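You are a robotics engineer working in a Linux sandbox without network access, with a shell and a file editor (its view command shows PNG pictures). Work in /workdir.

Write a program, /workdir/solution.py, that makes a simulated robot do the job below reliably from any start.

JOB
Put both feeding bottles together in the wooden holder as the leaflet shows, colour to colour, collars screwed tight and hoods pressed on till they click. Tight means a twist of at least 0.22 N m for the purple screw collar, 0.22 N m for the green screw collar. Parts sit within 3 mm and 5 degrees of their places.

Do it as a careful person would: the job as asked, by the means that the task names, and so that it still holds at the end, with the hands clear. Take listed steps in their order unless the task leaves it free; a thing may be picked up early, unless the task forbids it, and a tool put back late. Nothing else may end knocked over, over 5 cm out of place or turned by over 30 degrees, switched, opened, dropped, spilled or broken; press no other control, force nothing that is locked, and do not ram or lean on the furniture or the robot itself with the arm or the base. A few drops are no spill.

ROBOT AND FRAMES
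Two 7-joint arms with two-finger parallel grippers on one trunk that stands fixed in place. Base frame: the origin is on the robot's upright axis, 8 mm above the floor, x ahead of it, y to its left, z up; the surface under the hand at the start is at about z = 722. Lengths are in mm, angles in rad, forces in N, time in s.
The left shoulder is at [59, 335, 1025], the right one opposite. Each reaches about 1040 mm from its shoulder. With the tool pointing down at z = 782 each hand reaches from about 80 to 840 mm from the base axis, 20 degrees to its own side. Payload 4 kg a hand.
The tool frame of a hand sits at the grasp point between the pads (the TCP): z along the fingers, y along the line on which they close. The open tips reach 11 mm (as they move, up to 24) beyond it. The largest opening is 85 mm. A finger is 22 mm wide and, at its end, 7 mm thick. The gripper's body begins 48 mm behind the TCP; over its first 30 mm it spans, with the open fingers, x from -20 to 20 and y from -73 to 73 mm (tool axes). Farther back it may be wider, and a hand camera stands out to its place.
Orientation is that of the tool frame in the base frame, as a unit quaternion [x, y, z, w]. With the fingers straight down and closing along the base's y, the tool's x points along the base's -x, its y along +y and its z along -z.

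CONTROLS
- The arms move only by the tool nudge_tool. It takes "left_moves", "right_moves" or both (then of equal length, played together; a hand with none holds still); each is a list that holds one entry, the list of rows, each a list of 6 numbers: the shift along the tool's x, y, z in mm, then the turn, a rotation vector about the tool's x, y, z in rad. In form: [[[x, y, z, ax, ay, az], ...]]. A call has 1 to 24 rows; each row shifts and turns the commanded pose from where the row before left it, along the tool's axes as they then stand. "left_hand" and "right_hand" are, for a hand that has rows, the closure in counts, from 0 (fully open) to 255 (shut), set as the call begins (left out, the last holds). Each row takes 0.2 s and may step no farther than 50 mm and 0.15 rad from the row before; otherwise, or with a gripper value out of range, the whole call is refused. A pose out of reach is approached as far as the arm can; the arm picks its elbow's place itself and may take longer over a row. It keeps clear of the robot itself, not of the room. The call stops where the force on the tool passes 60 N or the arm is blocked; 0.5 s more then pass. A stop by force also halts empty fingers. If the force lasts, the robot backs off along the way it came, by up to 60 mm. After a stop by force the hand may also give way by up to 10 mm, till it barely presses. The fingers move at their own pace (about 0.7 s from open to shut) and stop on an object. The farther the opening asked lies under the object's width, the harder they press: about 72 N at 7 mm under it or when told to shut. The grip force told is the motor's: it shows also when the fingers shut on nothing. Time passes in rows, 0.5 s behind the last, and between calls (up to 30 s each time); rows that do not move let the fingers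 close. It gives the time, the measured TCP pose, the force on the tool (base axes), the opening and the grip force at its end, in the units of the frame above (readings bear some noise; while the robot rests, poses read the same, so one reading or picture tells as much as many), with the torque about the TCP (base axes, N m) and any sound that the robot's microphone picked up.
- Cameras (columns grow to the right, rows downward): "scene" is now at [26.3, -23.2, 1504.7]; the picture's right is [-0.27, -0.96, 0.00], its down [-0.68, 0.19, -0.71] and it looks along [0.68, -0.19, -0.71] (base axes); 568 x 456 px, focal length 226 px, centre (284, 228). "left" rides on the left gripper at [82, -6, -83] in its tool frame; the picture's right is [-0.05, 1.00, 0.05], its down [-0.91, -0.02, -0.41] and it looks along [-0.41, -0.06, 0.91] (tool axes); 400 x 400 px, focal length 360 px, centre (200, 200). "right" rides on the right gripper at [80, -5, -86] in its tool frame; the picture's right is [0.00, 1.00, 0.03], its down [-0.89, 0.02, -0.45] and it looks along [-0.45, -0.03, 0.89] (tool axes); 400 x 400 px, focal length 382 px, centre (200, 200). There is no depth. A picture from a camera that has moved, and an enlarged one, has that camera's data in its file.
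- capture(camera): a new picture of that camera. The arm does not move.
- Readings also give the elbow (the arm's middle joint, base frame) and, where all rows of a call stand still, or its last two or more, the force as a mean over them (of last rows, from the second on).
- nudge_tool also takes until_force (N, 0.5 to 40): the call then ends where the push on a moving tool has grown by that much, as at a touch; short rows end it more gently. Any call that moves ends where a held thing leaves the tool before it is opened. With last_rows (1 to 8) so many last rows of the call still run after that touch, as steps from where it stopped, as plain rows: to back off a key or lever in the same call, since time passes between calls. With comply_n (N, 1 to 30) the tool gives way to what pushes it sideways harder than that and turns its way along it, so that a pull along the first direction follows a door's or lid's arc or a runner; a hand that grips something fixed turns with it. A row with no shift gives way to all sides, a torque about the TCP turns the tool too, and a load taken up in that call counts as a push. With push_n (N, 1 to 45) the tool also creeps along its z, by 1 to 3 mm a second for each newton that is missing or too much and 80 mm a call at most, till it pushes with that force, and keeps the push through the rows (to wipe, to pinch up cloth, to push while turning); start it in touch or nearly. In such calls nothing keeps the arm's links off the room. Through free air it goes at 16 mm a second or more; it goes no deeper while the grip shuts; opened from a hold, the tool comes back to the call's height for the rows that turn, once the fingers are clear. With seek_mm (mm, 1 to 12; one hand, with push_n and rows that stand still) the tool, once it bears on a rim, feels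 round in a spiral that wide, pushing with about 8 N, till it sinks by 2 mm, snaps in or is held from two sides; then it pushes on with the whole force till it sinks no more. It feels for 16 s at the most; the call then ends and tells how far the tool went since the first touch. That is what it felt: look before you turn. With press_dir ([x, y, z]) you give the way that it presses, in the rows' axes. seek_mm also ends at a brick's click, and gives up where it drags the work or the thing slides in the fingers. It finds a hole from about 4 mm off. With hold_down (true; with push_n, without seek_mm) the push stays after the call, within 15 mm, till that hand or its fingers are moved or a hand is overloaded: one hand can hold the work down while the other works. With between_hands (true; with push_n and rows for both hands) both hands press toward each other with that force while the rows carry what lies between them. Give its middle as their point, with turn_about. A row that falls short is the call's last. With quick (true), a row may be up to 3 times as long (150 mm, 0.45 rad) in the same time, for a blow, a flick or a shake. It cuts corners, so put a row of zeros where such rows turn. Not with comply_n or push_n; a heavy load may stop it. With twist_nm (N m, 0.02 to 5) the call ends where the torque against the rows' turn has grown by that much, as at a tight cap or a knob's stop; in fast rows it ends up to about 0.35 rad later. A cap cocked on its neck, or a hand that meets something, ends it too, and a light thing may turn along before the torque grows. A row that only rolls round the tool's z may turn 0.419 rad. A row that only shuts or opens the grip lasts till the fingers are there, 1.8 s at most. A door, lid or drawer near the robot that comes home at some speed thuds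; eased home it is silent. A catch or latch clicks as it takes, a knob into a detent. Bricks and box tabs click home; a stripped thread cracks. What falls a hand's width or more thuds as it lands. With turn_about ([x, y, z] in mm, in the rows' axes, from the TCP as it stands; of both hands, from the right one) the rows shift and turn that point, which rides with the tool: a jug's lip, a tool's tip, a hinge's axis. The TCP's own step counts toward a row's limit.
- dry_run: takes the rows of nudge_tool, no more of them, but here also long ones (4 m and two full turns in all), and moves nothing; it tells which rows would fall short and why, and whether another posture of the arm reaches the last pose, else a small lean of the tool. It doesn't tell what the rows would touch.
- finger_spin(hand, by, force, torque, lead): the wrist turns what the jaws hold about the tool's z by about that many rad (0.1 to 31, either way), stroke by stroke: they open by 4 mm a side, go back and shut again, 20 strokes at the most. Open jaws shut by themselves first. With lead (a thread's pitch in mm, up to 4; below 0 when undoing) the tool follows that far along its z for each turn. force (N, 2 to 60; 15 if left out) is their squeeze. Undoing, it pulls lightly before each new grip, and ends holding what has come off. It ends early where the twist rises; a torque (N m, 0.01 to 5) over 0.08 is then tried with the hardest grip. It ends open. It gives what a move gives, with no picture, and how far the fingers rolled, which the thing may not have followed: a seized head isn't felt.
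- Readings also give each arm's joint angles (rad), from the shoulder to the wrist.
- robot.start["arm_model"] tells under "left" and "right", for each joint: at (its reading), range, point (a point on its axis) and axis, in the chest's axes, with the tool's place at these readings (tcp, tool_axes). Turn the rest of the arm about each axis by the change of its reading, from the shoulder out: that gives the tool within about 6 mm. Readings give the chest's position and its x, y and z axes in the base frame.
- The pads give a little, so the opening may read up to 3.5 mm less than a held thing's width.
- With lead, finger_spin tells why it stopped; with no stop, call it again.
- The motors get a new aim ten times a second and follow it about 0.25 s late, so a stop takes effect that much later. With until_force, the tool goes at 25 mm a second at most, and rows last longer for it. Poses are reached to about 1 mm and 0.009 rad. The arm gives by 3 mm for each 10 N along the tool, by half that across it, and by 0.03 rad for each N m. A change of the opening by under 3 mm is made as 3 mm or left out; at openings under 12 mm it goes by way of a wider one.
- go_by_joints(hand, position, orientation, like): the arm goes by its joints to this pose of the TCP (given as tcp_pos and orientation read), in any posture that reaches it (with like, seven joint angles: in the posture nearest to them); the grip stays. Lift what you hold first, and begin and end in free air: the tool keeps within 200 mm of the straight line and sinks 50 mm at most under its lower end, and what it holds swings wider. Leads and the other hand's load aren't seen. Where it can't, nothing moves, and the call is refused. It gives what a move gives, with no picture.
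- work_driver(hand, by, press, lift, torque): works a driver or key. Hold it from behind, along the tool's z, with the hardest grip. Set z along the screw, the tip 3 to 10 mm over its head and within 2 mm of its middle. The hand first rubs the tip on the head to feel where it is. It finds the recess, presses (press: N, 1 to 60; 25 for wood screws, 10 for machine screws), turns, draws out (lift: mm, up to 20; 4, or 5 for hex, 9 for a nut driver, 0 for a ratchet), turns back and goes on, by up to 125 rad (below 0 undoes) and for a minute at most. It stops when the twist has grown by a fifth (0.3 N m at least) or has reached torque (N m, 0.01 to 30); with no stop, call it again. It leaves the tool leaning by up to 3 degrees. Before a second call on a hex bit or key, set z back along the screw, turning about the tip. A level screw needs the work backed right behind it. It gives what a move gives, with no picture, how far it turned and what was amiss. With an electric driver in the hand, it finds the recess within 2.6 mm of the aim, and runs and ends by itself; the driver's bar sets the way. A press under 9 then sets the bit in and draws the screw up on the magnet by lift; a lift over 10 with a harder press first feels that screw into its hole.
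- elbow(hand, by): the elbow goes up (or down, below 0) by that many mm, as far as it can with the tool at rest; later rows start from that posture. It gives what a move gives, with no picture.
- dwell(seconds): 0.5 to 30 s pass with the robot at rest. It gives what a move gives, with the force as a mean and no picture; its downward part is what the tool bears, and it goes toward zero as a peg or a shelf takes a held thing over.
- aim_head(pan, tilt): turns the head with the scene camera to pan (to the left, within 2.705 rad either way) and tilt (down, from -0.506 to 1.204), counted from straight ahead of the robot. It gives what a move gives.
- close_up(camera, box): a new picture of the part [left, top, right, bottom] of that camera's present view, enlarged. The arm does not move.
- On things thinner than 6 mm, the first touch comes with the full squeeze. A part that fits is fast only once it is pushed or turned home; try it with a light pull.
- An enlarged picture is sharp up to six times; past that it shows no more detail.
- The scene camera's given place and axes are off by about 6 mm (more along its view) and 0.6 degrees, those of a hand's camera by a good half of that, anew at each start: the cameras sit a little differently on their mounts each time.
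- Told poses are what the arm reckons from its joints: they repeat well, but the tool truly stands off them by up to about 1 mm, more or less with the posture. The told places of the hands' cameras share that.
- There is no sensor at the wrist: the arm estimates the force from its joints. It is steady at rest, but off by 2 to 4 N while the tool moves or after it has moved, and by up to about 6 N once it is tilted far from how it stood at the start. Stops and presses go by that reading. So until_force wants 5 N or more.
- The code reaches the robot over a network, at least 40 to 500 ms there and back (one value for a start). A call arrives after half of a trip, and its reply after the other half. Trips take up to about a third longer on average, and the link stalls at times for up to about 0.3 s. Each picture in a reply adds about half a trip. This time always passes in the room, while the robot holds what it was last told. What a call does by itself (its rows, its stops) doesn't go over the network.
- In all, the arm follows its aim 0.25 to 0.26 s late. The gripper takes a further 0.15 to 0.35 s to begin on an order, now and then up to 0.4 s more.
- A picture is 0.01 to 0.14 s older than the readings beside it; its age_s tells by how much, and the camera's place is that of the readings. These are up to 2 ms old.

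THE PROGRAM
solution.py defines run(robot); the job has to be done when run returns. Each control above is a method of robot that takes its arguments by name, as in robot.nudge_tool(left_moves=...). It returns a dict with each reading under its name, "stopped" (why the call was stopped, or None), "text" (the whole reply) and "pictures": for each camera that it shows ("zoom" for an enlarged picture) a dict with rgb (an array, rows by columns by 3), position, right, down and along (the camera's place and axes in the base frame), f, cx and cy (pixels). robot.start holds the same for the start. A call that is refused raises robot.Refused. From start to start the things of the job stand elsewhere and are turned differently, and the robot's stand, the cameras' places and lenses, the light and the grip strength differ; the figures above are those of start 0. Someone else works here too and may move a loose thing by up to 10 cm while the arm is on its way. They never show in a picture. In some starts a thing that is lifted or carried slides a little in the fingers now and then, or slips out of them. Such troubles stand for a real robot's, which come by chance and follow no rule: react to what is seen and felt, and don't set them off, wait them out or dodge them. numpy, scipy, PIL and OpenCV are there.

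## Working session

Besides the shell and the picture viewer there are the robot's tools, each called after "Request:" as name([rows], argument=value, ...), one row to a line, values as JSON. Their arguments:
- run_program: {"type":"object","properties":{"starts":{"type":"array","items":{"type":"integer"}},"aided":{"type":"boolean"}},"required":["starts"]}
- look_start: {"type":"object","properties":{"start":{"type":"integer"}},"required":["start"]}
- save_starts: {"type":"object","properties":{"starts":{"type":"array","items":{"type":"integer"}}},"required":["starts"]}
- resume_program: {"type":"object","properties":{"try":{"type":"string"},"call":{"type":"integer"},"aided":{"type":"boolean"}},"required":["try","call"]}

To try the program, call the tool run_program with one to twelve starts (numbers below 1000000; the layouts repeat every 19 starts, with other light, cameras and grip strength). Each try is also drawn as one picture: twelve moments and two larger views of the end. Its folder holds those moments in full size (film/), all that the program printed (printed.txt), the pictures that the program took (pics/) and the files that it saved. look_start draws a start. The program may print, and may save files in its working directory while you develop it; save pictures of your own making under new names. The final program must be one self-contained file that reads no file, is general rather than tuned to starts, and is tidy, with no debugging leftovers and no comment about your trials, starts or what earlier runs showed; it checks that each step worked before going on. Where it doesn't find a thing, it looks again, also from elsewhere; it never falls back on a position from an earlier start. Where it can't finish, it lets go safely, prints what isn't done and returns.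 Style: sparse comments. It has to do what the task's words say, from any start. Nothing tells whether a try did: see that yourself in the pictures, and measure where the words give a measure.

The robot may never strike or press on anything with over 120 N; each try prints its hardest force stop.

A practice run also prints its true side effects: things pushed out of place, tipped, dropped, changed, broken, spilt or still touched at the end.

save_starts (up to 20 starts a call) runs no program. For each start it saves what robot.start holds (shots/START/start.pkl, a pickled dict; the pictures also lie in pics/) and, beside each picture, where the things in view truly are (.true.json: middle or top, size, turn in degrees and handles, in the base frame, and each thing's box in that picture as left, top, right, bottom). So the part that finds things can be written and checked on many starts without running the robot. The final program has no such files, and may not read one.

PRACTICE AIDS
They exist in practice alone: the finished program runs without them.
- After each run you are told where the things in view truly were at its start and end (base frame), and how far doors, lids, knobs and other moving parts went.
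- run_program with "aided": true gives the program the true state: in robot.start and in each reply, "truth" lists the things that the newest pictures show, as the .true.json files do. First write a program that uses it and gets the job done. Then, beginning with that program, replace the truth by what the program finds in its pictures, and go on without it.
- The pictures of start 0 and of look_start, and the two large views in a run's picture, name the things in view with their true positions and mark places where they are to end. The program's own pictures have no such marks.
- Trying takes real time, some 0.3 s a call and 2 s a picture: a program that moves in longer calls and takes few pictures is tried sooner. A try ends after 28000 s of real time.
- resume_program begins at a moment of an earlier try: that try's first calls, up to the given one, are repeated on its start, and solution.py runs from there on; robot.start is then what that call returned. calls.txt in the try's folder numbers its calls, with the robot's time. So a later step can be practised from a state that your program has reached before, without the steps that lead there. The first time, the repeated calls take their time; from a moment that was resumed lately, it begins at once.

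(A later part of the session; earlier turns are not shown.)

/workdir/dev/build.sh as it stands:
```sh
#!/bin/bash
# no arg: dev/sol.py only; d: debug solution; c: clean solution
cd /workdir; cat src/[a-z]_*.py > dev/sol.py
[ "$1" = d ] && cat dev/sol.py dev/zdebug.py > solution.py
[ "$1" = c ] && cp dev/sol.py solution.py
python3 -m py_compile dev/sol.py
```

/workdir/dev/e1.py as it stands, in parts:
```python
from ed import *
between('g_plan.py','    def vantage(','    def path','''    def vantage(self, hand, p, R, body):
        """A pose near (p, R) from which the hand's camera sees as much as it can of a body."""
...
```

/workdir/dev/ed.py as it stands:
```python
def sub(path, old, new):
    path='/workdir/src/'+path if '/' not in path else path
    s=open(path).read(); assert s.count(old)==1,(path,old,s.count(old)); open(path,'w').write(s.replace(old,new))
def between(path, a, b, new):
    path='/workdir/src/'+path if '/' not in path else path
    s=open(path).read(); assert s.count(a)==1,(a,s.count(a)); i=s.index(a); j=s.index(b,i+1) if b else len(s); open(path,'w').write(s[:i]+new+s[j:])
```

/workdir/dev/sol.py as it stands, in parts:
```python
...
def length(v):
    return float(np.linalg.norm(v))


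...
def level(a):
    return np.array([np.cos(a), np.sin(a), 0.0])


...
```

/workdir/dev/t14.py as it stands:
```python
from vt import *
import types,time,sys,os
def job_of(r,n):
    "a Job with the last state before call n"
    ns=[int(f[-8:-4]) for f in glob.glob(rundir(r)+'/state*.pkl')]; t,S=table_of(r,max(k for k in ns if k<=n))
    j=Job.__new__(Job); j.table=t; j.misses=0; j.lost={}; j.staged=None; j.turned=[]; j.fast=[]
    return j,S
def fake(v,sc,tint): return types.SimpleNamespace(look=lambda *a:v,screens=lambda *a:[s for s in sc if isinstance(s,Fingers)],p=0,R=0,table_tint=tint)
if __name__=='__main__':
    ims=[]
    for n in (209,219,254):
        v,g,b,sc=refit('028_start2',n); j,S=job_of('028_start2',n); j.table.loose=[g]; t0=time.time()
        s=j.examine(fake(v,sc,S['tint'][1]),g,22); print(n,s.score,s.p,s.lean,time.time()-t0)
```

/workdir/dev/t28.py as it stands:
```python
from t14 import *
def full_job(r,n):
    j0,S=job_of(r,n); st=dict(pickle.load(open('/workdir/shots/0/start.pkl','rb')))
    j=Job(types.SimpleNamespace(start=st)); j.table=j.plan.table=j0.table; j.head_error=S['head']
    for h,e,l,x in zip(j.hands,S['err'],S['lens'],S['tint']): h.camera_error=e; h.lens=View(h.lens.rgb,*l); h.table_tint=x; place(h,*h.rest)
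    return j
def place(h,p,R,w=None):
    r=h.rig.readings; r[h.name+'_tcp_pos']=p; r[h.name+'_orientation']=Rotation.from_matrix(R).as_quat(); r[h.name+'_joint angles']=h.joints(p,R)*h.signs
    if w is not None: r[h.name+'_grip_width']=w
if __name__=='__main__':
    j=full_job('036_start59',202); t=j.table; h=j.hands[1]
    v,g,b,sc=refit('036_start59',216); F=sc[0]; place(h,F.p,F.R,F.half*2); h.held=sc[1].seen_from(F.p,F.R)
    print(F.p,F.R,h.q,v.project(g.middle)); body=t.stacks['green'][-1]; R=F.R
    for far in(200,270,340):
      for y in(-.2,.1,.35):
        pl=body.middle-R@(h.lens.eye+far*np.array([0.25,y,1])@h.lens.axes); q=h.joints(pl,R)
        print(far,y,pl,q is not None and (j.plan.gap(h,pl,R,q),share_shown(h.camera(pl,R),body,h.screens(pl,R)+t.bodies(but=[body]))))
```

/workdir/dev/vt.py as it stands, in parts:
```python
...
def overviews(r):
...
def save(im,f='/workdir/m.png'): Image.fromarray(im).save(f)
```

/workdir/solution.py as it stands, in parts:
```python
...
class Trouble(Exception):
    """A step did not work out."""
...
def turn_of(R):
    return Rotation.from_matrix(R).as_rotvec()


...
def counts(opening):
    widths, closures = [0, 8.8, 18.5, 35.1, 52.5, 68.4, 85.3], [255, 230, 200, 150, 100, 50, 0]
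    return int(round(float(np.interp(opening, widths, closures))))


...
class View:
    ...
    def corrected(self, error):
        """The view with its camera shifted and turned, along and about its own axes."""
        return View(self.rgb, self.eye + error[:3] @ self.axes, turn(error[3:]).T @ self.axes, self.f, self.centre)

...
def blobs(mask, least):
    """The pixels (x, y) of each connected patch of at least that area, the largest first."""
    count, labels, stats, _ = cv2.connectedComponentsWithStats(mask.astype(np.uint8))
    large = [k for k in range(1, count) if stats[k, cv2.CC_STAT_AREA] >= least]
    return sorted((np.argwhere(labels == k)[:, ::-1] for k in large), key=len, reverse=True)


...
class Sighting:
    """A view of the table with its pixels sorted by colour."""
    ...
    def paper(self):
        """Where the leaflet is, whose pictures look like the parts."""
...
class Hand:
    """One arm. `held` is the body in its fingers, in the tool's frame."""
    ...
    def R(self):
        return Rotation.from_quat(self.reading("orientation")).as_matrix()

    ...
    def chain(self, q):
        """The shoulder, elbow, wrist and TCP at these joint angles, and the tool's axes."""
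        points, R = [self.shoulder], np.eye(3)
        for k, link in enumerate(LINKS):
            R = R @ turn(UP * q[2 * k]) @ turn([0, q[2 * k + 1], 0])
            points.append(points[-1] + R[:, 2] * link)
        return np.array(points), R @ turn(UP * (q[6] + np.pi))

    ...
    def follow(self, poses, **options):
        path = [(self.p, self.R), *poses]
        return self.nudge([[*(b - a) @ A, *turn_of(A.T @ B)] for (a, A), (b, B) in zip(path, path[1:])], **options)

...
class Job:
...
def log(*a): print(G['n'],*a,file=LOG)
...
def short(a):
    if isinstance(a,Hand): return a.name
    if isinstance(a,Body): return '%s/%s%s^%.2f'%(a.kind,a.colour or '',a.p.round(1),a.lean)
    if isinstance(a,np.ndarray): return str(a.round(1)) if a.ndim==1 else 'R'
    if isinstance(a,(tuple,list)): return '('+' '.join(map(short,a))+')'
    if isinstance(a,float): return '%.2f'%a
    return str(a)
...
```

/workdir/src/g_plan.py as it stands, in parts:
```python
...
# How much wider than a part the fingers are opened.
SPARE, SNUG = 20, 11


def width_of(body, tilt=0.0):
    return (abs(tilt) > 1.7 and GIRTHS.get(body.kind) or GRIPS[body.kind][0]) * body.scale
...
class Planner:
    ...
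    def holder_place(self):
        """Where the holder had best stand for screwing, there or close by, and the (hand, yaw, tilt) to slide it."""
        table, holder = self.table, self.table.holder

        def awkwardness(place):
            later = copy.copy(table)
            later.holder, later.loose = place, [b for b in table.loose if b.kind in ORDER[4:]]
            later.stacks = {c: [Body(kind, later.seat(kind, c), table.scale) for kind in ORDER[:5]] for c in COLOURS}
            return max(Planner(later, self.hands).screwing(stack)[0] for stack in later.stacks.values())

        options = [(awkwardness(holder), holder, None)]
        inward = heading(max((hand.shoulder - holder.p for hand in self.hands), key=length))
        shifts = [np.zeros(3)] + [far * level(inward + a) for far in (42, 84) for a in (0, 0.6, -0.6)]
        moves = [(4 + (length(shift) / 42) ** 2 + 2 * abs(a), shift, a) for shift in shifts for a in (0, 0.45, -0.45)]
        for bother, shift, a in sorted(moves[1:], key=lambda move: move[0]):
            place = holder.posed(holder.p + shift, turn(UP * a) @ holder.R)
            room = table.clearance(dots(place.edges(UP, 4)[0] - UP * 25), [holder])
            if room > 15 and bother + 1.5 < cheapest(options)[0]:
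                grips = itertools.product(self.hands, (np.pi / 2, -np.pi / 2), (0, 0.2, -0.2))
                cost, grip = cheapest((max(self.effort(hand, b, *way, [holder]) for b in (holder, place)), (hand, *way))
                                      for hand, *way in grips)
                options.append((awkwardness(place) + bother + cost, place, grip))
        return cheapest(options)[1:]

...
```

```bash
cd /workdir/dev; grep -h "holder_place" ../runs/04[23]*/log.txt | cut -c1-150; grep read_overview ../runs/042_start78/log.txt | sed -n 3p | cut -c1-90; cat t37.py; W=170 ./tr 043_start55 5 2;  W=170 ./tr 043_start200 5 2
```

```text
28    holder_place -> (holder/[ 662.  -114.7  734.1]^0.00 None)
31    holder_place -> (holder/[ 653.5 -373.   736.7]^0.00 (right -1.57 0))
31    holder_place -> (holder/[ 652.8 -372.4  736. ]^0.00 (right -1.57 0))
28    holder_place -> (holder/[ 700.3 -307.8  734.2]^0.00 (right -1.57 0))
28    holder_place -> (holder/[ 668.  -182.1  728.4]^0.00 None)
31    holder_place -> (holder/[ 652.9 -372.3  736.2]^0.00 (right -1.57 0))
28    read_overview -> holder/[ 700.3 -307.8  734.2]^0.00:0.00 stand/[708.6 323.8 734. ]^0
from t28 import *
from multiprocessing import Pool
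import re
def f(r):
    n=[int(l.split()[0]) for l in open(rundir(r)+'/log.txt') if 'calibrate ->' in l][-1]
    job=full_job(r,n); t=job.table; t0=time.time(); C=[]; _s=Planner.screwing
    def s(self,st): x=_s(self,st); C.append(x[0]); return x
    Planner.screwing=s; pl,g=job.plan.holder_place(); Planner.screwing=_s
    return r,np.array(C).reshape(-1,2).max(1).round(1),g and (g[0].name,g[1:],pl.p-t.holder.p,round(heading(pl.R[:,0])-heading(t.holder.R[:,0]),2)),'%.1fs'%(time.time()-t0)
R=[d.split('/')[-1] for d in sorted(glob.glob('/workdir/runs/03[89]_*')+glob.glob('/workdir/runs/040_*'))]+['036_start39','036_start43']
for r in Pool(2).map(f,R): print(*r)
136 fit insert 0.86 p [593.43 188.62 736.18] moved [0.03 -0.19 -0.21] lean 0.001 E[-0.56, 0.61, -0.16]), 0)
139 grip -> right asked 14.6 got 21.5 F 36
140 grip -> right asked 7.6 got 21.5 F 59
141 t=267 put_on right purple
143 > go_by_joints right stopped (right hand): the held thing left the tool; the commanded pose thud [676.8, -114.3, 923.7] [3.3, -4.3, -0.4]
143 TROUBLE in put_on the right hand was stopped on its way: stopped (right hand): the held thing left the tool; the commanded pose is now the measured one
--
215 fit insert 0.85 p [546.65 -70.75 735.25] moved [-7.75 -5.55 -11.78] lean 0.004 E[0.69, 0.26, -1.09]), 0)
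215 t=402 pick right insert/[547. -70.4 735.8]^0.00 0.52 0
219 fit insert 0.77 p [545.51 -70.69 736.29] moved [-1.49 -0.25 0.5 ] lean 0.001 E[-0.48, 0.31, -0.05]), 0)
223 lower -> short 0.1 off [-0.86 -0.26] F [2.2 -0.3 1.2]
224 fit insert 0.04 p [545.8 -74.25 736.17] moved [0.36 -3.52 0.03] lean 0.001 E[-3.19, -84.25, -0.17]), 0)
224 TROUBLE in pick the insert is not where it was seen
196 fit teat 0.75 p [738.94 -447.26 727.59] moved [-0.73 0.96 -0.77] lean 0.001 E[-0.03, -0.25, -1.47]), 0)
198 lower -> short -0.5 off [-0.74 -0.67] F [1.7 0.9 1.6]
199 fit teat 0.67 p [739.16 -447.22 727.41] moved [0.21 0.04 -0.18] lean 0.003 E[0.22, -0.19, -1.66]), 0)
203 grip -> right asked 20.5 got 19.9 F 2
204 > right r1 held thing left the tool; the comma [735.2, -447.0, 766.8] [0.9, 0.6, -0.2]
204 TROUBLE in pick the teat did not come up with the hand
--
265 > left r3 held thing left the tool; the comman [726.4, 111.4, 761.2] [0.2, -0.9, -1.4]
266 > left r3 held thing left the tool; the comman [726.4, 111.4, 761.2] [0.3, -1.0, -1.4]
267 > left r3 held thing left the tool; the comman [726.6, 111.1, 762.1] [0.2, -1.4, -0.9]
267 grip -> left asked 20.5 got 24.1 F 12
268 > left r5 held thing left the tool; the comman [726.8, 111.2, 809.5] [0.0, -0.5, -1.8]
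268 TROUBLE in pick the teat did not come up with the hand
```

```bash
cd /workdir/dev; python3 t37.py | grep -v None | cut -c1-200; W=170 ./lg 043_start200 199 226 | grep -v read_over;  W=170 ./lg 043_start200 258 290 | grep -v read_over; sed -n 199,204p ../runs/043_start200/calls.txt
```

```text
038_start59 [10.5 21.3  1.2] ('right', (-1.5707963267948966, 0), array([0., 0., 0.]), -0.45) 5.2s
040_start17 [25.6 25.7 25.6 23.6 23.6 23.7 25.6  4.1 25.6 15.4 25.6  4.1  8.4  8.5] ('right', (-1.5707963267948966, 0), array([-27.06,  32.12,   0.  ]), -0.45) 21.6s
199 fit teat 0.67 p [739.16 -447.22 727.41] moved [0.21 0.04 -0.18] lean 0.003 ERR (([0.22, -0.19, -1.66]), 0)
203 grip -> right asked 20.5 got 19.9 F 2
204 > nudge_tool right stopped in row 1 (right hand): the held thing left the tool; the comma [735.2, -447.0, 766.8] [0.9, 0.6, -0.2]
204 TROUBLE in pick the teat did not come up with the hand
204 t=366 recover True
205 > nudge_tool left stopped in row 2 (right hand): the held thing left the tool; the comma [330.0, 519.2, 1059.9] [0.9, -1.1, -1.5]
207 t=369 put_aside right
212 > nudge_tool right touch 4 [576.8, 38.1, 767.0] [1.4, -0.1, 3.5]
213 > nudge_tool right touch 4 [577.8, 38.4, 766.3] [1.0, 0.1, 2.3]
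214 > nudge_tool right touch 4 [577.6, 37.9, 766.2] [0.8, 0.2, 2.5]
214 lower -> short 7.8 off [-0.2 -0.1] F [0.8 0.2 2.5]
222 t=393 add teat green
222 t=393 pick right teat/[580. 40.9 728.4]^0.00 0.52 0
226 fit teat 0.65 p [580.38 40.77 727.53] moved [0.39 -0.17 -0.84] lean 0.001 ERR (([0.39, -0.21, -1.54]), 0)
258 fit teat 0.86 p [731.13 109.21 728.44] moved [-0.29 -0.45 0.08] lean 0.001 ERR (([0.13, 0.24, -0.63]), 0)
260 lower -> short -1.1 off [-0.48 0.62] F [-0.9 -0.9 -1.6]
261 fit teat 0.77 p [731.09 109.49 728.4 ] moved [-0.04 0.28 -0.04] lean 0.002 ERR (([0.09, 0.54, -0.66]), 0)
265 > nudge_tool left stopped in row 3 (left hand): the held thing left the tool; the comman [726.4, 111.4, 761.2] [0.2, -0.9, -1.4]
266 > nudge_tool left stopped in row 3 (left hand): the held thing left the tool; the comman [726.4, 111.4, 761.2] [0.3, -1.0, -1.4]
267 > nudge_tool left stopped in row 3 (left hand): the held thing left the tool; the comman [726.6, 111.1, 762.1] [0.2, -1.4, -0.9]
267 grip -> left asked 20.5 got 24.1 F 12
268 > nudge_tool left stopped in row 5 (left hand): the held thing left the tool; the comman [726.8, 111.2, 809.5] [0.0, -0.5, -1.8]
268 TROUBLE in pick the teat did not come up with the hand
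268 t=467 recover True
275 t=473 add teat purple
275 t=473 pick left teat/[732.7 106.9 728.4]^0.00 6.02 0.30
278 fit teat 0.86 p [732.44 106.53 728.61] moved [-0.22 -0.37 0.25] lean 0.001 ERR (([0.44, 0.55, -0.45]), 0)
282 lower -> short -0.7 off [0.9 -1.19] F [0.4 -0.2 -0.8]
283 fit teat 0.75 p [732.48 106.55 728.36] moved [0.04 0.03 -0.25] lean 0.002 ERR (([0.49, 0.6 , -0.71]), 0)
287 grip -> left asked 20.5 got 21.7 F 4
288 t=494 put_on left purple
290 fit insert 0.85 p [622.75 -160.68 852.65] moved [0.11 -1.05 0.66] lean 0.001 ERR (([-0.24, 0.32, 0.63]), 0)
199 359.6 s close_up
200 360.9 s nudge_tool
201 361.8 s nudge_tool
202 362.8 s nudge_tool
203 365.2 s nudge_tool
204 366.1 s nudge_tool
```

```bash
cd /workdir/dev; cat > /tmp/e.py <<'E'
from ed import *
sub('g_plan.py','''        shifts = [np.zeros(3)] + [far * level(inward + a) for far in (42, 84) for a in (0, 0.6, -0.6)]
        moves = [(4 + (length(shift) / 42) ** 2 + 2 * abs(a), shift, a) for shift in shifts for a in (0, 0.45, -0.45)]
''','''        shifts = [np.zeros(3)] + [MOST_SHIFT * level(inward + a) for a in (0, 0.6, -0.6, 1.2, -1.2)]
        moves = [(4 + shift.any() + 2 * abs(a), shift, a) for shift in shifts for a in (0, MOST_TURN, -MOST_TURN)]
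''')
sub('g_plan.py','''SPARE, SNUG = 20, 11
''','''SPARE, SNUG = 20, 11
# The holder has to stay within 50 mm and 30 degrees of its place.
MOST_SHIFT, MOST_TURN = 43, 0.45
''')
E
PYTHONPATH=. python3 /tmp/e.py && ./build.sh; python3 t37.py | grep -v None | cut -c1-200; ./build.sh d; awk 'length>120{print FILENAME": "FNR}' ../src/*.py
```

```text
038_start59 [10.5 21.3  1.2] ('right', (-1.5707963267948966, 0), array([0., 0., 0.]), -0.45) 4.8s
040_start17 [25.6 25.7 25.6 23.7 23.6 23.7 25.6 25.7 25.6  4.1 25.6 15.4 25.6  4.1 25.6 25.6 26.  24.6] ('right', (-1.5707963267948966, 0), array([-27.7 ,  32.89,   0.  ]), -0.45) 26.8s
../src/g_plan.py: 204
../src/h_job.py: 185
../src/h_job.py: 442
../src/h_job.py: 675
```

Request:
run_program(starts=[209,210,211,212,213,214,215,216], aided=true)

```text
start 209: the program ran to its end; ended at 972 s after 567 calls; force stops 0; side effects: none; picture: runs/044_start209/film.png
truly, at the start (base frame, mm): bottle holder middle [661.0, -291.0, 740.0], turned -108.0 degrees; purple feeding bottle middle [708.0, -120.0, 781.0], turned -160.0 degrees; vent insert middle [692.0, -547.0, 732.0], turned -44.0 degrees; vent tube middle [711.0, 200.0, 776.0], turned -41.0 degrees; latex teat middle [582.0, -2.0, 745.0], turned -78.0 degrees; green feeding bottle middle [604.0, 222.0, 781.0], turned -10.0 degrees; vent insert middle [531.0, -200.0, 732.0], turned 100.0 degrees; vent tube middle [703.0, 153.0, 776.0], turned 67.0 degrees; latex teat middle [690.0, -6.0, 745.0], turned -16.0 degrees; purple screw collar middle [535.0, 230.0, 732.0], turned -81.0 degrees; purple bottle hood middle [526.0, -506.0, 748.0], turned 28.0 degrees; green screw collar middle [581.0, 115.0, 732.0], turned 89.0 degrees; green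 bottle hood middle [493.0, 96.0, 748.0], turned -167.0 degrees; tube stand middle [707.0, 177.0, 740.0], turned -99.0 degrees
truly, at the end (base frame, mm): bottle holder middle [662.0, -292.0, 740.0], turned -108.0 degrees; purple feeding bottle middle [678.0, -245.0, 791.0], turned 180.0 degrees; vent tube middle [678.0, -245.0, 823.0], turned -60.0 degrees; latex teat middle [678.0, -245.0, 874.0], turned -94.0 degrees; green feeding bottle middle [648.0, -337.0, 791.0], turned -60.0 degrees; vent tube middle [647.0, -337.0, 823.0], turned 6.0 degrees; latex teat middle [648.0, -337.0, 874.0], turned -49.0 degrees; purple screw collar middle [678.0, -245.0, 847.0], turned 122.0 degrees; purple bottle hood middle [678.0, -245.0, 876.0], turned 64.0 degrees; green screw collar middle [648.0, -337.0, 847.0], turned -81.0 degrees; green bottle hood middle [648.0, -337.0, 876.0], turned 134.0 degrees
Both bottles are put together.
real 2035 cpu 57

start 210: the program ran to its end; ended at 1064 s after 646 calls; force stops 0; side effects: none; picture: runs/044_start210/film.png
truly, at the start (base frame, mm): bottle holder middle [652.0, -223.0, 741.0], turned 103.0 degrees; purple feeding bottle middle [846.0, -485.0, 782.0], turned -159.0 degrees; vent insert middle [539.0, 9.0, 734.0], turned -45.0 degrees; vent tube middle [783.0, 205.0, 777.0], turned -17.0 degrees; latex teat middle [747.0, -266.0, 746.0], turned -39.0 degrees; green feeding bottle middle [636.0, 215.0, 782.0], turned 92.0 degrees; vent insert middle [542.0, -391.0, 734.0], turned 79.0 degrees; vent tube middle [758.0, 165.0, 777.0], turned 129.0 degrees; latex teat middle [498.0, 281.0, 746.0], turned 151.0 degrees; purple screw collar middle [475.0, 73.0, 733.0], turned -77.0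 degrees; purple bottle hood middle [656.0, 0.0, 750.0], turned -172.0 degrees; green screw collar middle [462.0, -345.0, 733.0], turned -68.0 degrees; green bottle hood middle [605.0, 347.0, 750.0], turned 25.0 degrees; tube stand middle [771.0, 185.0, 741.0], turned -122.0 degrees; leaflet middle [947.0, -184.0, 865.0], turned -99.0 degrees
truly, at the end (base frame, mm): bottle holder middle [652.0, -223.0, 741.0], turned 102.0 degrees; purple feeding bottle middle [642.0, -176.0, 792.0], turned -173.0 degrees; vent insert middle [642.0, -176.0, 851.0], turned -64.0 degrees; vent tube middle [642.0, -176.0, 823.0], turned -68.0 degrees; green feeding bottle middle [663.0, -270.0, 792.0], turned 52.0 degrees; vent tube middle [663.0, -270.0, 823.0], turned -179.0 degrees; latex teat middle [642.0, -175.0, 873.0], turned 107.0 degrees; purple screw collar middle [642.0, -176.0, 847.0], turned -51.0 degrees; purple bottle hood middle [642.0, -176.0, 875.0], turned 177.0 degrees; green screw collar middle [663.0, -270.0, 847.0], turned -5.0 degrees; green bottle hood middle [663.0, -270.0, 875.0], turned -35.0 degrees
placing green bottle: right hand was stopped on its way: stopped (right hand): held thing le
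placing purple hood: hood is not where it was seen
Both bottles are put together.
real 1804 cpu 74

start 211: the program ran to its end; ended at 1057 s after 612 calls; force stops 0; side effects: none; picture: runs/044_start211/film.png
truly, at the start (base frame, mm): bottle holder middle [701.0, -307.0, 751.0], turned 97.0 degrees; purple feeding bottle middle [500.0, 247.0, 791.0], turned -92.0 degrees; vent insert middle [783.0, 171.0, 743.0], turned 25.0 degrees; vent tube middle [708.0, 346.0, 786.0], turned 176.0 degrees; latex teat middle [537.0, -115.0, 755.0], turned 6.0 degrees; green feeding bottle middle [583.0, -537.0, 791.0], turned 170.0 degrees; vent insert middle [510.0, -37.0, 743.0], turned -46.0 degrees; vent tube middle [707.0, 300.0, 786.0], turned -128.0 degrees; latex teat middle [631.0, -78.0, 755.0], turned -176.0 degrees; purple screw collar middle [628.0, 14.0, 743.0], turned 172.0 degrees; purple bottle hood middle [566.0, 259.0, 759.0], turned 109.0 degrees; green screw collar middle [466.0, -257.0, 743.0], turned -172.0 degrees; green bottle hood middle [676.0, 204.0, 759.0], turned -51.0 degrees; tube stand middle [707.0, 323.0, 751.0], turned -92.0 degrees
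truly, at the end (base frame, mm): bottle holder middle [701.0, -309.0, 751.0], turned 71.0 degrees; purple feeding bottle middle [717.0, -264.0, 800.0], turned -153.0 degrees; vent insert middle [717.0, -264.0, 859.0], turned -66.0 degrees; vent tube middle [717.0, -264.0, 831.0], turned 136.0 degrees; green feeding bottle middle [686.0, -353.0, 800.0], turned -162.0 degrees; vent tube middle [686.0, -352.0, 831.0], turned -152.0 degrees; purple screw collar middle [717.0, -264.0, 854.0], turned 90.0 degrees; purple bottle hood middle [717.0, -264.0, 882.0], turned 67.0 degrees; green screw collar middle [686.0, -353.0, 854.0], turned 121.0 degrees; green bottle hood middle [686.0, -353.0, 882.0], turned -98.0 degrees
Both bottles are put together.
real 1911 cpu 76

start 212: the program ran to its end; ended at 1044 s after 524 calls; force stops 0; side effects: none; picture: runs/044_start212/film.png
truly, at the start (base frame, mm): bottle holder middle [540.0, -209.0, 749.0], turned -89.0 degrees; purple feeding bottle middle [439.0, -144.0, 795.0], turned 158.0 degrees; vent insert middle [392.0, -377.0, 740.0], turned -158.0 degrees; vent tube middle [770.0, 190.0, 790.0], turned -157.0 degrees; latex teat middle [693.0, -280.0, 754.0], turned -55.0 degrees; green feeding bottle middle [388.0, -501.0, 795.0], turned -64.0 degrees; vent insert middle [384.0, -299.0, 740.0], turned 84.0 degrees; vent tube middle [795.0, 142.0, 790.0], turned 108.0 degrees; latex teat middle [647.0, -508.0, 754.0], turned 162.0 degrees; purple screw collar middle [558.0, 230.0, 740.0], turned -94.0 degrees; purple bottle hood middle [476.0, 56.0, 758.0], turned -102.0 degrees; green screw collar middle [703.0, -98.0, 740.0], turned 72.0 degrees; green bottle hood middle [636.0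, 43.0, 758.0], turned -101.0 degrees
truly, at the end (base frame, mm): bottle holder middle [540.0, -209.0, 749.0], turned -90.0 degrees; purple feeding bottle middle [540.0, -155.0, 806.0], turned 139.0 degrees; vent tube middle [540.0, -156.0, 841.0], turned 171.0 degrees; green feeding bottle middle [540.0, -264.0, 806.0], turned -23.0 degrees; vent tube middle [541.0, -263.0, 841.0], turned 78.0 degrees; purple screw collar middle [540.0, -155.0, 868.0], turned 131.0 degrees; purple bottle hood middle [540.0, -155.0, 900.0], turned -131.0 degrees; green screw collar middle [540.0, -264.0, 868.0], turned -34.0 degrees; green bottle hood middle [540.0, -264.0, 900.0], turned -121.0 degrees
Both bottles are put together.
real 1696 cpu 57

start 213: the program ran to its end; ended at 1292 s after 708 calls; force stops 0; side effects: none; picture: runs/044_start213/film.png
truly, at the start (base frame, mm): bottle holder middle [688.0, -16.0, 756.0], turned 12.0 degrees; purple feeding bottle middle [550.0, 350.0, 797.0], turned 112.0 degrees; vent insert middle [776.0, 202.0, 748.0], turned 18.0 degrees; vent tube middle [668.0, 181.0, 792.0], turned -78.0 degrees; latex teat middle [715.0, 343.0, 760.0], turned 41.0 degrees; green feeding bottle middle [619.0, -260.0, 797.0], turned 9.0 degrees; vent insert middle [669.0, -153.0, 748.0], turned 37.0 degrees; vent tube middle [703.0, 147.0, 792.0], turned -9.0 degrees; latex teat middle [576.0, 250.0, 760.0], turned -83.0 degrees; purple screw collar middle [639.0, -371.0, 747.0], turned -122.0 degrees; purple bottle hood middle [515.0, -193.0, 764.0], turned 128.0 degrees; green screw collar middle [488.0, 103.0, 747.0], turned -151.0 degrees; green bottle hood middle [721.0, -267.0, 764.0], turned -157.0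 degrees; tube stand middle [685.0, 164.0, 756.0], turned -44.0 degrees
truly, at the end (base frame, mm): bottle holder middle [691.0, -17.0, 756.0], turned 12.0 degrees; purple feeding bottle middle [738.0, -6.0, 807.0], turned -16.0 degrees; vent insert middle [737.0, -6.0, 868.0], turned 48.0 degrees; vent tube middle [738.0, -6.0, 839.0], turned -72.0 degrees; latex teat middle [738.0, -6.0, 891.0], turned 18.0 degrees; green feeding bottle middle [644.0, -27.0, 807.0], turned 28.0 degrees; vent insert middle [644.0, -27.0, 868.0], turned 56.0 degrees; vent tube middle [644.0, -27.0, 839.0], turned -40.0 degrees; latex teat middle [644.0, -27.0, 891.0], turned -104.0 degrees; purple bottle hood middle [738.0, -6.0, 894.0], turned -42.0 degrees; green screw collar middle [644.0, -27.0, 864.0], turned 141.0 degrees; green bottle hood middle [644.0, -27.0, 893.0], turned -128.0 degrees
placing purple bottle: left hand was stopped on its way: stopped (left hand): held thing lef
placing green bottle: right hand was stopped on its way: stopped (right hand): held thing le
placing purple hood: left hand was stopped on its way: stopped (left hand): held thing left 
Both bottles are put together.
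real 2533 cpu 83

start 214: the program ran to its end; ended at 1096 s after 553 calls; force stops 0; side effects: none; picture: runs/044_start214/film.png
truly, at the start (base frame, mm): bottle holder middle [577.0, -165.0, 755.0], turned -96.0 degrees; purple feeding bottle middle [826.0, 186.0, 795.0], turned 74.0 degrees; vent insert middle [541.0, 45.0, 747.0], turned -25.0 degrees; vent tube middle [713.0, 236.0, 791.0], turned 14.0 degrees; latex teat middle [511.0, 92.0, 760.0], turned -84.0 degrees; green feeding bottle middle [436.0, -475.0, 795.0], turned -138.0 degrees; vent insert middle [451.0, -297.0, 747.0], turned 121.0 degrees; vent tube middle [725.0, 191.0, 791.0], turned 168.0 degrees; latex teat middle [608.0, -297.0, 760.0], turned 142.0 degrees; purple screw collar middle [578.0, 255.0, 747.0], turned -128.0 degrees; purple bottle hood middle [724.0, 75.0, 763.0], turned 81.0 degrees; green screw collar middle [448.0, -129.0, 747.0], turned 115.0 degrees; green bottle hood middle [533.0, -429.0, 763.0], turned -18.0 degrees; leaflet middle [829.0, -216.0, 867.0], turned -79.0 degrees; tube stand middle [719.0, 213.0, 755.0], turned -76.0 degrees
truly, at the end (base frame, mm): bottle holder middle [577.0, -164.0, 755.0], turned -96.0 degrees; purple feeding bottle middle [582.0, -117.0, 805.0], turned 41.0 degrees; vent insert middle [582.0, -117.0, 864.0], turned -87.0 degrees; latex teat middle [583.0, -117.0, 886.0], turned -121.0 degrees; green feeding bottle middle [573.0, -211.0, 805.0], turned -95.0 degrees; vent tube middle [573.0, -211.0, 836.0], turned 135.0 degrees; purple screw collar middle [582.0, -117.0, 860.0], turned -160.0 degrees; purple bottle hood middle [582.0, -117.0, 887.0], turned 52.0 degrees; green screw collar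 middle [573.0, -211.0, 860.0], turned 97.0 degrees; green bottle hood middle [573.0, -211.0, 887.0], turned 14.0 degrees
Both bottles are put together.
real 1906 cpu 55

start 215: the program ran to its end; ended at 1129 s after 581 calls; force stops 0; side effects: none; picture: runs/044_start215/film.png
truly, at the start (base frame, mm): bottle holder middle [605.0, -58.0, 740.0], turned -171.0 degrees; purple feeding bottle middle [504.0, 461.0, 784.0], turned -8.0 degrees; vent insert middle [463.0, 113.0, 732.0], turned 160.0 degrees; vent tube middle [629.0, 451.0, 779.0], turned -43.0 degrees; latex teat middle [616.0, 135.0, 745.0], turned 94.0 degrees; green feeding bottle middle [569.0, -303.0, 784.0], turned 152.0 degrees; vent insert middle [653.0, -181.0, 732.0], turned -28.0 degrees; vent tube middle [628.0, 399.0, 779.0], turned 32.0 degrees; latex teat middle [718.0, -238.0, 745.0], turned 155.0 degrees; purple screw collar middle [491.0, 260.0, 731.0], turned -28.0 degrees; purple bottle hood middle [619.0, 267.0, 749.0], turned -35.0 degrees; green screw collar middle [635.0, -316.0, 731.0], turned -73.0 degrees; green bottle hood middle [686.0, 263.0, 749.0], turned 60.0 degrees; tube stand middle [629.0, 425.0, 740.0], turned -91.0 degrees
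truly, at the end (base frame, mm): bottle holder middle [604.0, -60.0, 740.0], turned -172.0 degrees; purple feeding bottle middle [655.0, -52.0, 795.0], turned -54.0 degrees; vent tube middle [656.0, -52.0, 829.0], turned -125.0 degrees; latex teat middle [655.0, -52.0, 884.0], turned 68.0 degrees; green feeding bottle middle [553.0, -67.0, 795.0], turned 176.0 degrees; vent tube middle [552.0, -67.0, 829.0], turned -22.0 degrees; purple screw collar middle [655.0, -52.0, 855.0], turned 63.0 degrees; purple bottle hood middle [655.0, -52.0, 886.0], turned -66.0 degrees; green screw collar middle [553.0, -67.0, 855.0], turned 72.0 degrees; green bottle hood middle [553.0, -67.0, 886.0], turned 17.0 degrees; tube stand middle [628.0, 425.0, 740.0], turned -92.0 degrees
placing green collar: collar is not where it was seen
Both bottles are put together.
real 1915 cpu 62

start 216: the program ran to its end; ended at 1049 s after 598 calls; force stops 0; side effects: none; picture: runs/044_start216/film.png
truly, at the start (base frame, mm): bottle holder middle [710.0, -30.0, 748.0], turned 74.0 degrees; purple feeding bottle middle [620.0, -275.0, 792.0], turned -118.0 degrees; vent insert middle [652.0, -529.0, 739.0], turned 89.0 degrees; vent tube middle [703.0, 216.0, 787.0], turned 163.0 degrees; latex teat middle [538.0, -273.0, 753.0], turned -83.0 degrees; green feeding bottle middle [874.0, 154.0, 792.0], turned -2.0 degrees; vent insert middle [525.0, -404.0, 739.0], turned -24.0 degrees; vent tube middle [699.0, 163.0, 787.0], turned 150.0 degrees; latex teat middle [482.0, -206.0, 753.0], turned -178.0 degrees; purple screw collar middle [790.0, -219.0, 739.0], turned -127.0 degrees; purple bottle hood middle [623.0, 65.0, 757.0], turned -27.0 degrees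; green screw collar middle [530.0, 162.0, 739.0], turned 133.0 degrees; green bottle hood middle [486.0, -522.0, 757.0], turned -72.0 degrees; tube stand middle [700.0, 190.0, 748.0], turned -95.0 degrees
truly, at the end (base frame, mm): bottle holder middle [709.0, -29.0, 748.0], turned 75.0 degrees; purple feeding bottle middle [724.0, 21.0, 803.0], turned -76.0 degrees; vent tube middle [725.0, 21.0, 837.0], turned 160.0 degrees; green feeding bottle middle [696.0, -80.0, 803.0], turned -5.0 degrees; vent tube middle [695.0, -80.0, 837.0], turned 117.0 degrees; purple bottle hood middle [724.0, 21.0, 895.0], turned -26.0 degrees; green screw collar middle [696.0, -80.0, 864.0], turned -52.0 degrees; green bottle hood middle [696.0, -80.0, 895.0], turned 14.0 degrees
Both bottles are put together.
real 1992 cpu 59
```

```bash
cd /workdir/dev; cat > zdrop2.py <<'E'

# drop things on purpose along the way
_put_on=Job.put_on; _sw=Hand.swing_to; DR={'n':Counter(),'arm':False}
def put_on(self,hand,colour):
    if 'rng' not in DR: DR['rng']=np.random.default_rng(int(abs(self.head_error[0])*1e3)+SEED)
    key=hand.held.kind,colour; DR['arm']=DR['n'][key]<1 and DR['rng'].random()<DROPS.get(key[0],0); DR['n'][key]+=1
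    try: return _put_on(self,hand,colour)
    finally: DR['arm']=False
def sw(self,p,R,q):
    if DR['arm'] and self.held:
        DR['arm']=False; rng=DR['rng']; u=rng.uniform(.15,.95); q0=self.q
        def at(u):
            b=q0+(q-q0)*u; J,A=self.chain(b); return J[-1],A,b
        n=max(length(p-self.p)/45,length(turn_of(R@self.R.T))/.12,1); u0=max(0.02,u-2/n)
        _sw(self,*at(u0)); log('INJECT drop',short(self.load))
        self.follow([at(min(1,u0+k/n*.8))[:2] for k in range(1,6)],**{self.name+'_hand':counts(self.opening+15)})
        raise Trouble('injected drop')
    return _sw(self,p,R,q)
Job.put_on=put_on; Hand.swing_to=sw
E
cat > t45.py <<'E'
from t28 import *
import glob
ims=[]
for d in sorted(glob.glob('../runs/039_*')+glob.glob('../runs/040_*')+glob.glob('../runs/044_*')):
    r=d.split('/')[-1]; n=int(sorted(glob.glob(d+'/state*'))[1][-8:-4]); j=full_job(r,n); v=overviews(r)[0].corrected(j.head_error)
    b=blobs(Sighting(v,j.table).paper(),1)[0]; lo,hi=b.min(0),b.max(0)
    ims.append(cv2.resize(v.rgb[max(0,hi[1]-290):hi[1],max(0,lo[0]-15):hi[0]+15],(380,300)))
Image.fromarray(np.vstack([np.hstack(ims[k:k+5]) for k in range(0,20,5)])).save('m.png')
E
python3 t45.py; ./build.sh d; cd ..; echo "SEED=1; DROPS=dict(bottle=.3,insert=.4,tube=.4,teat=.4,collar=.4,hood=.5)" >> solution.py; cat dev/zdrop2.py >> solution.py
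```

```text
(no output)
```

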